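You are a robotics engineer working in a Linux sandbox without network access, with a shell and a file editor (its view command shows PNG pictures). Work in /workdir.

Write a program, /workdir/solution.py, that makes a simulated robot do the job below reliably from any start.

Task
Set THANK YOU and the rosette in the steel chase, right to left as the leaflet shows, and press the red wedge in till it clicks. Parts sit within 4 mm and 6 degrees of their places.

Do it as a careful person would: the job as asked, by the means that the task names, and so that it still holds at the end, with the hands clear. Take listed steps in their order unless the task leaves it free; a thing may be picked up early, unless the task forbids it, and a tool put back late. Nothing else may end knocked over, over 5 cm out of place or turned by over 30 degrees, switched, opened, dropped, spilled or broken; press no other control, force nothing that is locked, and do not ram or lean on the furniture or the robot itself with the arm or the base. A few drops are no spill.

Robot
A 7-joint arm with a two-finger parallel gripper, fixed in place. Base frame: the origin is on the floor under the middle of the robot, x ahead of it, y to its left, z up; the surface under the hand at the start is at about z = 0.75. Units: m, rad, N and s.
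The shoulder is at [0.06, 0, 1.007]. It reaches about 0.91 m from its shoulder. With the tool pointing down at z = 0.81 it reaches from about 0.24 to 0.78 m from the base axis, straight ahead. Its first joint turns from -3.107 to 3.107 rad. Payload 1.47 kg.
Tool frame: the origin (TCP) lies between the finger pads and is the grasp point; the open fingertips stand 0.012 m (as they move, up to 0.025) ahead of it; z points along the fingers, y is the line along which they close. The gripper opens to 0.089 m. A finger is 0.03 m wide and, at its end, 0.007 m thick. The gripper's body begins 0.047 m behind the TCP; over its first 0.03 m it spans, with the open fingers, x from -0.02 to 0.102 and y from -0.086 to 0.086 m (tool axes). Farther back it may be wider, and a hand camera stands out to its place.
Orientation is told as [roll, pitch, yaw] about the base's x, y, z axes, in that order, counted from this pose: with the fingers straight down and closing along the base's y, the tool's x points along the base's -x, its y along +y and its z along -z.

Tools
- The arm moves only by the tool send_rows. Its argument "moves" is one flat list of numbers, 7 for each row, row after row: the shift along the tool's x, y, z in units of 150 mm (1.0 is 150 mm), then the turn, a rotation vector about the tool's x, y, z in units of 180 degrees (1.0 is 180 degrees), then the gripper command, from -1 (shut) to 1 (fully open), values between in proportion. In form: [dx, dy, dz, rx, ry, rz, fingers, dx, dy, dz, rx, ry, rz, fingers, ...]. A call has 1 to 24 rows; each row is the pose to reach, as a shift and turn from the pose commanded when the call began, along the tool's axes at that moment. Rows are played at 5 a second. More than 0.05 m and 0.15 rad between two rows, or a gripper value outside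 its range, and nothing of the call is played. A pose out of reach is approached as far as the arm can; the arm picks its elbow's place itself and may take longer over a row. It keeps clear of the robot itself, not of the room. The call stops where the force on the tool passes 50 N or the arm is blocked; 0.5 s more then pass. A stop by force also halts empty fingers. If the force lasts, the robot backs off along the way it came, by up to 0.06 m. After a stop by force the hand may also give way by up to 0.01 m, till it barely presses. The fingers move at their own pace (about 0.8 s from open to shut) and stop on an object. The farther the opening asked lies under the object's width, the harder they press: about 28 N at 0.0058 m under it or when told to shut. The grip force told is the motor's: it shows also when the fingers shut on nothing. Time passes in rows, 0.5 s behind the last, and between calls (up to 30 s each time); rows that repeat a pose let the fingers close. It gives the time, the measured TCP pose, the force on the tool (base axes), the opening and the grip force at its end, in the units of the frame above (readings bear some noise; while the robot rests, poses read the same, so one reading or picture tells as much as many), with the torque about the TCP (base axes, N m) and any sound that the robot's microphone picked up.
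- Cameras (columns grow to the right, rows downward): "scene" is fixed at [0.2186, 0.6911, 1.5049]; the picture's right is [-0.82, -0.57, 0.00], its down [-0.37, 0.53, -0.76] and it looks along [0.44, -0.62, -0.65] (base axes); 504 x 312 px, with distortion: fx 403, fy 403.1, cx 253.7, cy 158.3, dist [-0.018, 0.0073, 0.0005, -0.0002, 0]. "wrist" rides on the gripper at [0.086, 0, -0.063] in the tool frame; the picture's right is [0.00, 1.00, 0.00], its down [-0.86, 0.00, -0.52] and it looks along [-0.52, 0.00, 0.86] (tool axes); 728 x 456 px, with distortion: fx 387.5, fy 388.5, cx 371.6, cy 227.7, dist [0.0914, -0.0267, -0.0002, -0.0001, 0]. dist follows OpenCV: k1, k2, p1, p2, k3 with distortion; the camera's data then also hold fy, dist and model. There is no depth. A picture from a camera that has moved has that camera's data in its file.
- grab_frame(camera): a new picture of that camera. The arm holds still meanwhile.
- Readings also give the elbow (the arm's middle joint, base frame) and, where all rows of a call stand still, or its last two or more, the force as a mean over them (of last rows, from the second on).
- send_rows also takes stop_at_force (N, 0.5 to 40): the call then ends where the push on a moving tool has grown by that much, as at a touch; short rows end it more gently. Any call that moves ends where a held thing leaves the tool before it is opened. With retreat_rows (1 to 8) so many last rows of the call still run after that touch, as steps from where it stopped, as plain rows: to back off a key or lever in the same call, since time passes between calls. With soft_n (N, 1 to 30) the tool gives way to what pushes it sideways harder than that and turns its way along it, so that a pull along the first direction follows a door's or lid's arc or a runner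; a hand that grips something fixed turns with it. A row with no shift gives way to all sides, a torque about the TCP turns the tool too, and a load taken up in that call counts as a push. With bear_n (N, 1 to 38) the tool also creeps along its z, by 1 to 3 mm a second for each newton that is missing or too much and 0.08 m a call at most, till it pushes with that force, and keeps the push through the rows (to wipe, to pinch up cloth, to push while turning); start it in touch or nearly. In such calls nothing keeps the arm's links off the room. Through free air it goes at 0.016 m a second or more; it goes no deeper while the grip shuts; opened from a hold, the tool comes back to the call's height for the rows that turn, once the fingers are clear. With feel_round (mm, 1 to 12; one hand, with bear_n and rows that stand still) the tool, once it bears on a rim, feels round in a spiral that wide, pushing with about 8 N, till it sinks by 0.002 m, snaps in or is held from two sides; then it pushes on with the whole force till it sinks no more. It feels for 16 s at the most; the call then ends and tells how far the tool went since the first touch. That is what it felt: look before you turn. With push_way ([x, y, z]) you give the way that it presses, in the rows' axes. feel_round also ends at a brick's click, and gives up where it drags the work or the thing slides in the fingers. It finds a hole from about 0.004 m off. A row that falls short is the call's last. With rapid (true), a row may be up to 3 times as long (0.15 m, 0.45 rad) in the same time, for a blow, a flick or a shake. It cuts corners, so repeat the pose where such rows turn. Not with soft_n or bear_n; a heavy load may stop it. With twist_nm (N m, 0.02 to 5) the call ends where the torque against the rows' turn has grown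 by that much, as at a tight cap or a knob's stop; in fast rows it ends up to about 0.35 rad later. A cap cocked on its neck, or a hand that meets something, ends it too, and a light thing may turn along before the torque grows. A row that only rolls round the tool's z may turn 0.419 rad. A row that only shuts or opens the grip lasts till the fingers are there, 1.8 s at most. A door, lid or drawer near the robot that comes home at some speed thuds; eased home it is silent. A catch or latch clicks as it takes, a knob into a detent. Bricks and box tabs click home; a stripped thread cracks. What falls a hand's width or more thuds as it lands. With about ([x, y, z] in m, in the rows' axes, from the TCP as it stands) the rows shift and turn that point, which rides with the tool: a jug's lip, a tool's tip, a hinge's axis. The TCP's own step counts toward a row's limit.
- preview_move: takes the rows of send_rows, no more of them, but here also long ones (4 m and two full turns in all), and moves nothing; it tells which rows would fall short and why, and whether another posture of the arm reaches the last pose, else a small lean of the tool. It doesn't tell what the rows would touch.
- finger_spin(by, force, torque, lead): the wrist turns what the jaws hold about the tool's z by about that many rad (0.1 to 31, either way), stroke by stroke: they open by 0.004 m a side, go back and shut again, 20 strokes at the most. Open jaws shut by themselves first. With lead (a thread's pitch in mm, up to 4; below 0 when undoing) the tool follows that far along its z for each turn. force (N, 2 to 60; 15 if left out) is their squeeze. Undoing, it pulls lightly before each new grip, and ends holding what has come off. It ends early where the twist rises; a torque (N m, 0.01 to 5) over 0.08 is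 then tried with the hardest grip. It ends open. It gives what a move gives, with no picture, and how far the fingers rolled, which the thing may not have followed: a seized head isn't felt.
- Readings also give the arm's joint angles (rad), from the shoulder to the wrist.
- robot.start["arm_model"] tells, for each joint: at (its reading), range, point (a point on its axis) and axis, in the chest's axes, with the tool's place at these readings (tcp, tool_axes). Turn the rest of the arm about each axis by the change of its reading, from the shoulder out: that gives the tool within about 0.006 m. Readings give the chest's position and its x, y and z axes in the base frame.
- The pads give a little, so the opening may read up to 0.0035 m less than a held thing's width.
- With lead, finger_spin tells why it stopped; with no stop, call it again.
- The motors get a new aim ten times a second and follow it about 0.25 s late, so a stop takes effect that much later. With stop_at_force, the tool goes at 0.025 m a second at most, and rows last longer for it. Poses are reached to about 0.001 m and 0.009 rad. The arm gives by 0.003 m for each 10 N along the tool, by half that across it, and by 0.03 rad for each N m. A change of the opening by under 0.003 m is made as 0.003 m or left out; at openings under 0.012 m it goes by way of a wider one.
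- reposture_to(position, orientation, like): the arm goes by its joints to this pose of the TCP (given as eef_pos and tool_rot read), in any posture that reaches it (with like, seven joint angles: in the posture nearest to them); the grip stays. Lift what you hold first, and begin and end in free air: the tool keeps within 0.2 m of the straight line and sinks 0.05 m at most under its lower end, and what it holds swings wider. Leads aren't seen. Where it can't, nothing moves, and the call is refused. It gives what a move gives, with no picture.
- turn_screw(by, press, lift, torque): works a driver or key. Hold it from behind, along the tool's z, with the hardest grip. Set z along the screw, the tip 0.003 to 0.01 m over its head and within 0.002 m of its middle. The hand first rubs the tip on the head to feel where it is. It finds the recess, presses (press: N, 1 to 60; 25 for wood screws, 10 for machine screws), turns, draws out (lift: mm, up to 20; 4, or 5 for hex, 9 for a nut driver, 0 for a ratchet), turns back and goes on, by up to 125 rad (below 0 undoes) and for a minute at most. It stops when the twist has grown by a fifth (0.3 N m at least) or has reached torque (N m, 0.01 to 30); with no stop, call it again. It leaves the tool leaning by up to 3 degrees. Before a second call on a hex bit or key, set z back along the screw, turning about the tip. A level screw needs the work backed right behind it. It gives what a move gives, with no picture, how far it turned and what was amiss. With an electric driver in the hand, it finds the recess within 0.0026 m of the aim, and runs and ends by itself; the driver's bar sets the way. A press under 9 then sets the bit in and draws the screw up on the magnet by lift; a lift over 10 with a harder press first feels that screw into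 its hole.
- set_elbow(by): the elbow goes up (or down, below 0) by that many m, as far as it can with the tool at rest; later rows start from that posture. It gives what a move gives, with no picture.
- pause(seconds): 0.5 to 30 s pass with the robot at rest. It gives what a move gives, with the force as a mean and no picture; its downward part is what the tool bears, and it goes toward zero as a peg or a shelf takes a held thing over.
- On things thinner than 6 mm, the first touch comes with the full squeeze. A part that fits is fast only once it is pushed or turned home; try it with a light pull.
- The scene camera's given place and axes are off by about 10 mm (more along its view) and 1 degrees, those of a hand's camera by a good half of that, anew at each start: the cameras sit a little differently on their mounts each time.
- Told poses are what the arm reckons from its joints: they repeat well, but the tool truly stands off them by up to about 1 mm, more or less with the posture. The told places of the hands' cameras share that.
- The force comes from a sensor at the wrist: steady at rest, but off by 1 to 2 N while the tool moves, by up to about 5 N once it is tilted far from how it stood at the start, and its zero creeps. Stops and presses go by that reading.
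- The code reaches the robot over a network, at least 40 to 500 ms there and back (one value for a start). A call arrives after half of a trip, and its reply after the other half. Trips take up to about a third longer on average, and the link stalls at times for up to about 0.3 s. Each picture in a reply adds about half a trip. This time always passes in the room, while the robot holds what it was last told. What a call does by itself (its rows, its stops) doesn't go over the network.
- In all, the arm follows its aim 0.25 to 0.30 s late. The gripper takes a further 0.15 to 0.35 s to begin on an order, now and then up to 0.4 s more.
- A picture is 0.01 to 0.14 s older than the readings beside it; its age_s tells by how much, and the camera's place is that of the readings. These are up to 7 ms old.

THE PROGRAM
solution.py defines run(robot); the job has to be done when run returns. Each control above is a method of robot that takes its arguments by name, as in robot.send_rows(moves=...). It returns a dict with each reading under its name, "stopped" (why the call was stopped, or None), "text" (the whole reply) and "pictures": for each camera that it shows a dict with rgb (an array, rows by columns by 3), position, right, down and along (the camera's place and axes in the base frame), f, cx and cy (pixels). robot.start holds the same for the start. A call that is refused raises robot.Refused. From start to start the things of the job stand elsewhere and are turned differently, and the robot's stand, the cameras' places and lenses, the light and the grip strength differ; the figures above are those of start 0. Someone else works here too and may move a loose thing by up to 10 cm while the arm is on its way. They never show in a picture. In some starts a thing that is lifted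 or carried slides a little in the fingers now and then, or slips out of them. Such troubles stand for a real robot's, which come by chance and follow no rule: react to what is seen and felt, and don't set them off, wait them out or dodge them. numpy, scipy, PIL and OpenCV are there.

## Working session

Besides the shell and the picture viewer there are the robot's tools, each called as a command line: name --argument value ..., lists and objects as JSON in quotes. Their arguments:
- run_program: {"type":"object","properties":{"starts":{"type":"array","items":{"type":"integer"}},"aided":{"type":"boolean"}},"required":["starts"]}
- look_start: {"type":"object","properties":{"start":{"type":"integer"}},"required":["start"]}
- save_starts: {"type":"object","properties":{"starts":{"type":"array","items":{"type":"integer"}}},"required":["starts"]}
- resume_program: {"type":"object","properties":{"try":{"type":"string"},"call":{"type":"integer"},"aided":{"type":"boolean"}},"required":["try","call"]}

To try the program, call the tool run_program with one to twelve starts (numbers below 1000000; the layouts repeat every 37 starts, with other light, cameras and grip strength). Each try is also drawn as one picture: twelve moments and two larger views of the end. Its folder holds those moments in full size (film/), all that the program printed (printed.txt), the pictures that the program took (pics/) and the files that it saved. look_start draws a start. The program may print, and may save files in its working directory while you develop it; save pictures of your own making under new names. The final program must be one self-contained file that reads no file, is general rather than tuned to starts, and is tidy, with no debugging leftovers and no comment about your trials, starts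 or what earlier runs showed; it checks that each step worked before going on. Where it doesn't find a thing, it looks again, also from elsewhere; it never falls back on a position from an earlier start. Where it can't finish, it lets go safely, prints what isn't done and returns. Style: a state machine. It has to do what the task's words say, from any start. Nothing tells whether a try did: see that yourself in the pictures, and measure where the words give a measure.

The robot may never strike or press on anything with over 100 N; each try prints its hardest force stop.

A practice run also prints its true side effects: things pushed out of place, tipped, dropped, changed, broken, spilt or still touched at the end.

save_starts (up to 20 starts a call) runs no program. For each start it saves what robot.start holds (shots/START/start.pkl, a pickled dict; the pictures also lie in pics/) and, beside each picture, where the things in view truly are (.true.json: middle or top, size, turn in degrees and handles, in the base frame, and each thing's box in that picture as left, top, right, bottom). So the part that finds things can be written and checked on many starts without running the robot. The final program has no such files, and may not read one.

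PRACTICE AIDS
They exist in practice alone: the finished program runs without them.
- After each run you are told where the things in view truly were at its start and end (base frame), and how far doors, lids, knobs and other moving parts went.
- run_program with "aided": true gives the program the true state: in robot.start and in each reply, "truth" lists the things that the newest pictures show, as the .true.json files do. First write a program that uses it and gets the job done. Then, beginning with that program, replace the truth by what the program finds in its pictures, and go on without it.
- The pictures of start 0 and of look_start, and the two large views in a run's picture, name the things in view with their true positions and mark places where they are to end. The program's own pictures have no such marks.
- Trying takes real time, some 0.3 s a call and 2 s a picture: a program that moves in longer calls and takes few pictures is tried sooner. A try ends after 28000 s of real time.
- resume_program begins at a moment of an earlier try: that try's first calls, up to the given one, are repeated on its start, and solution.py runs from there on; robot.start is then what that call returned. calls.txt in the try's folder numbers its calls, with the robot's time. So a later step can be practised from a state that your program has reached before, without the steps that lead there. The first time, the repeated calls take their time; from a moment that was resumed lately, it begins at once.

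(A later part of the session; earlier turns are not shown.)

View /tmp/a.png

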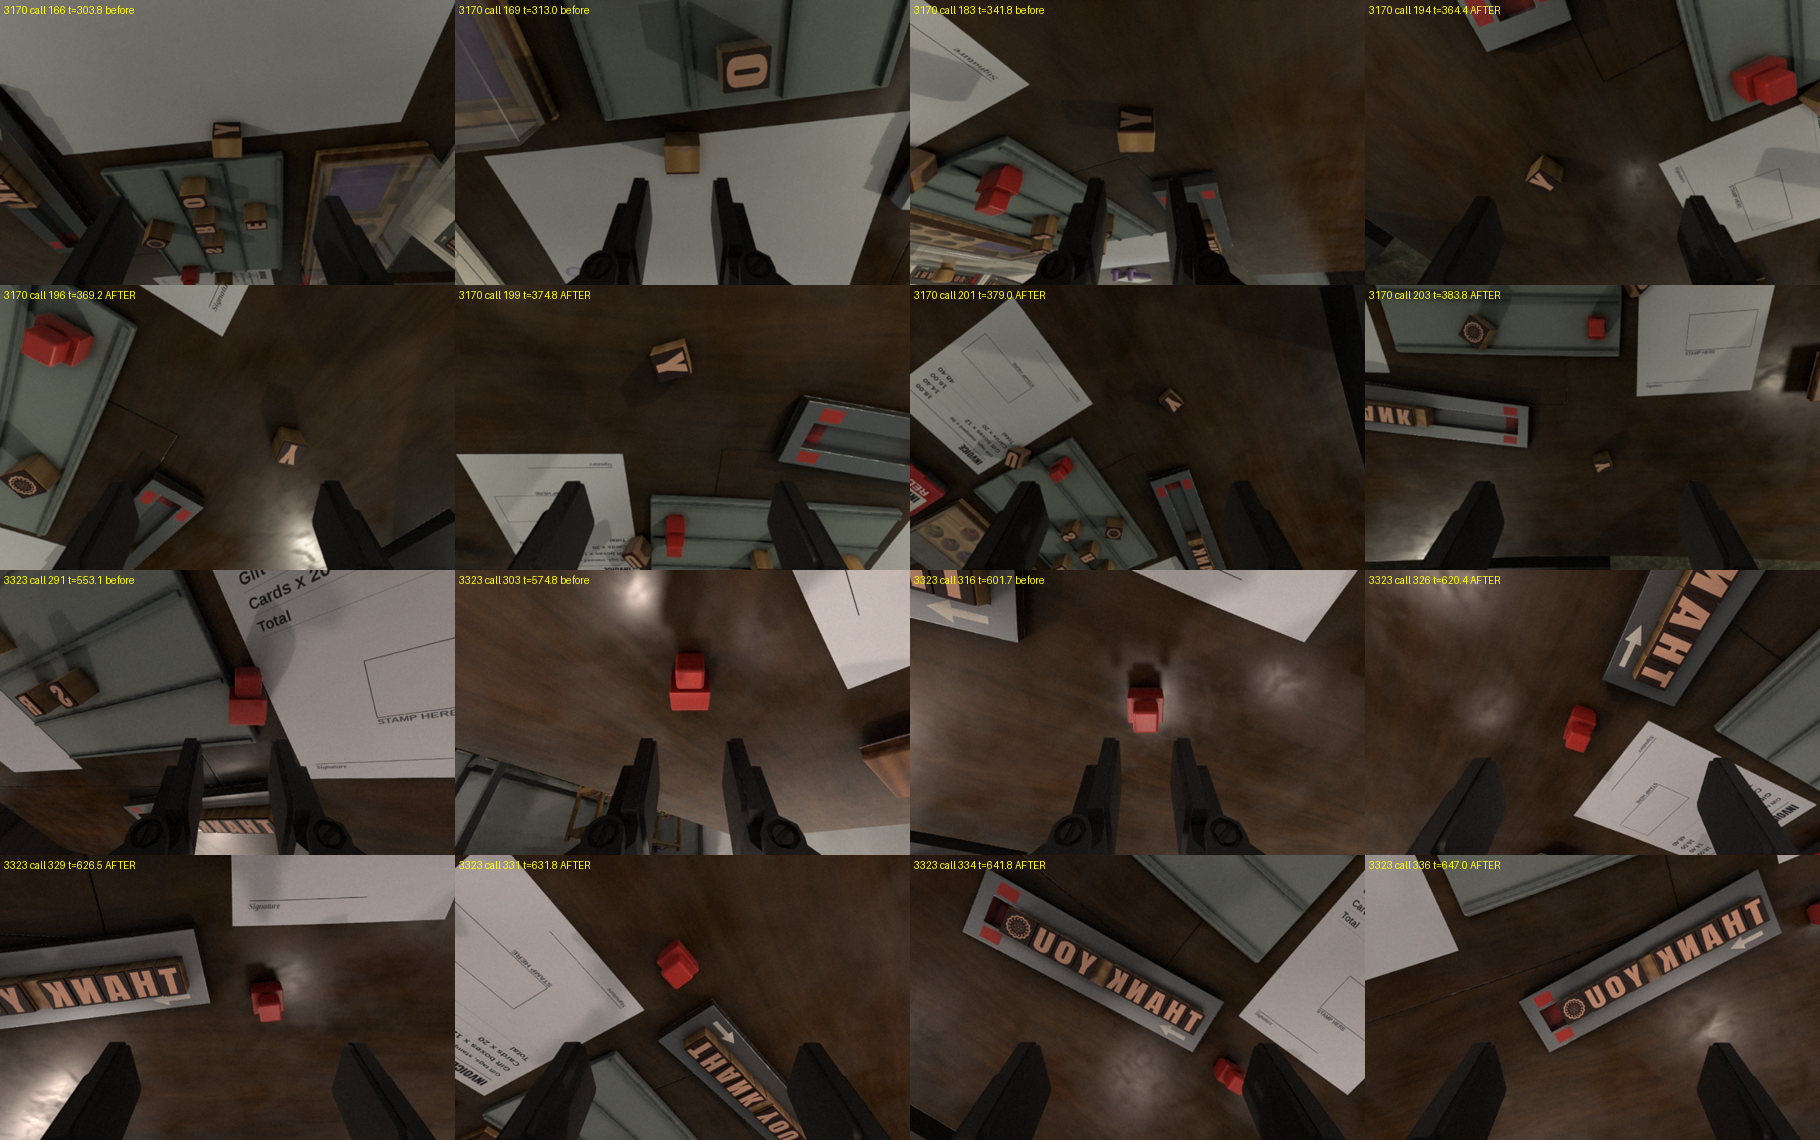

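View /tmp/b.png

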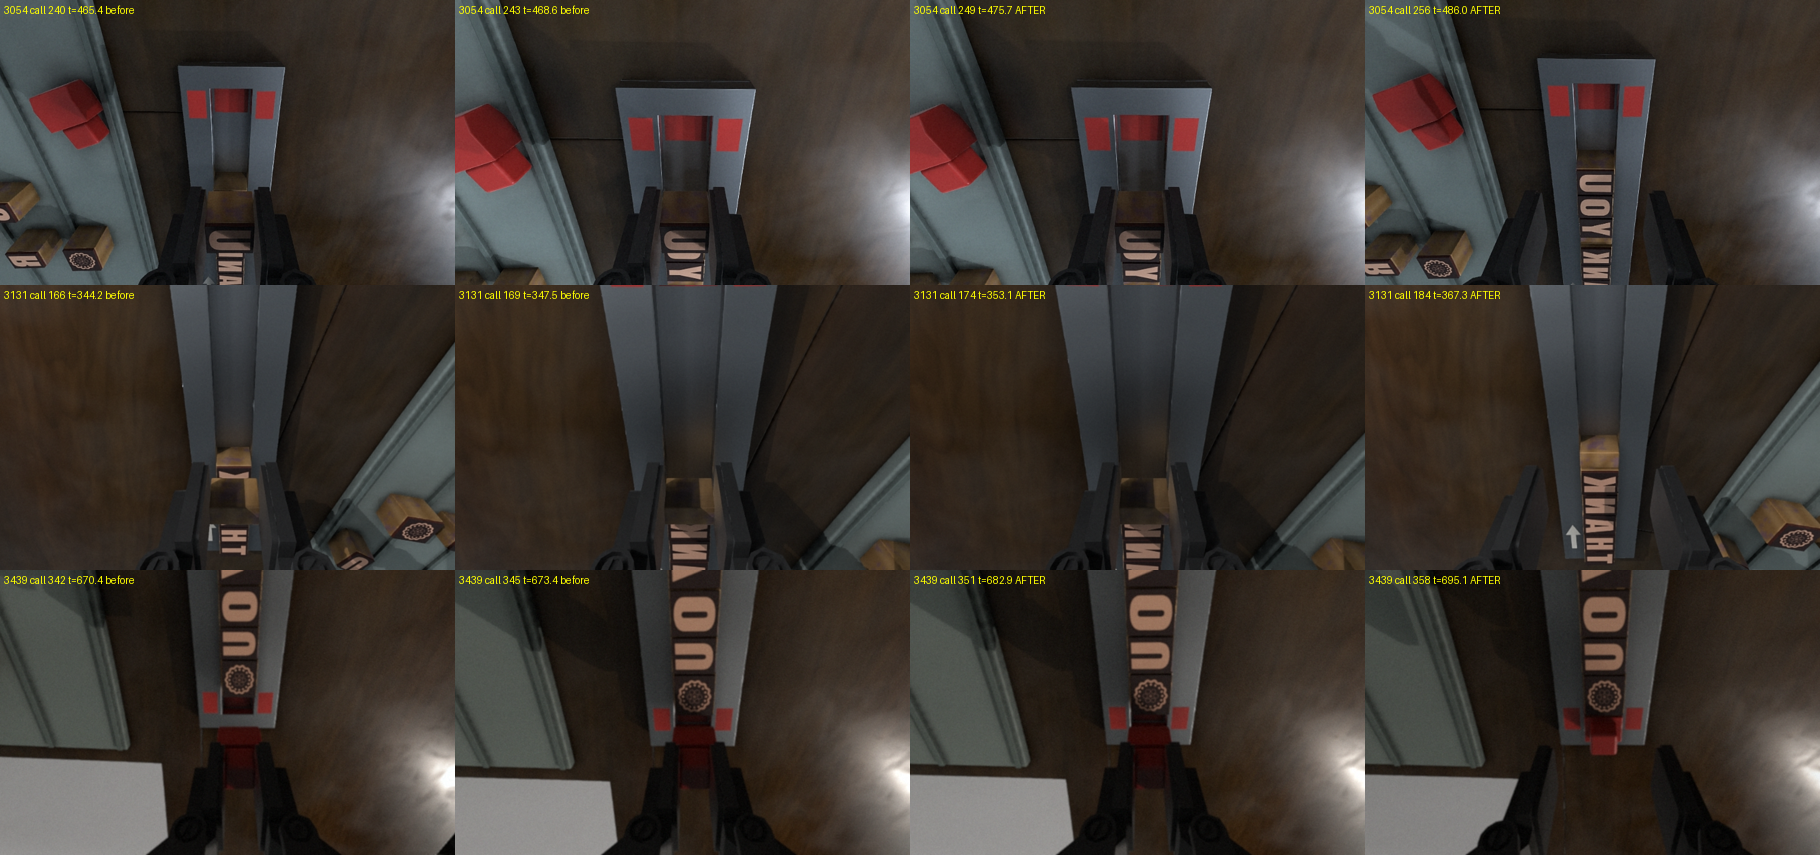

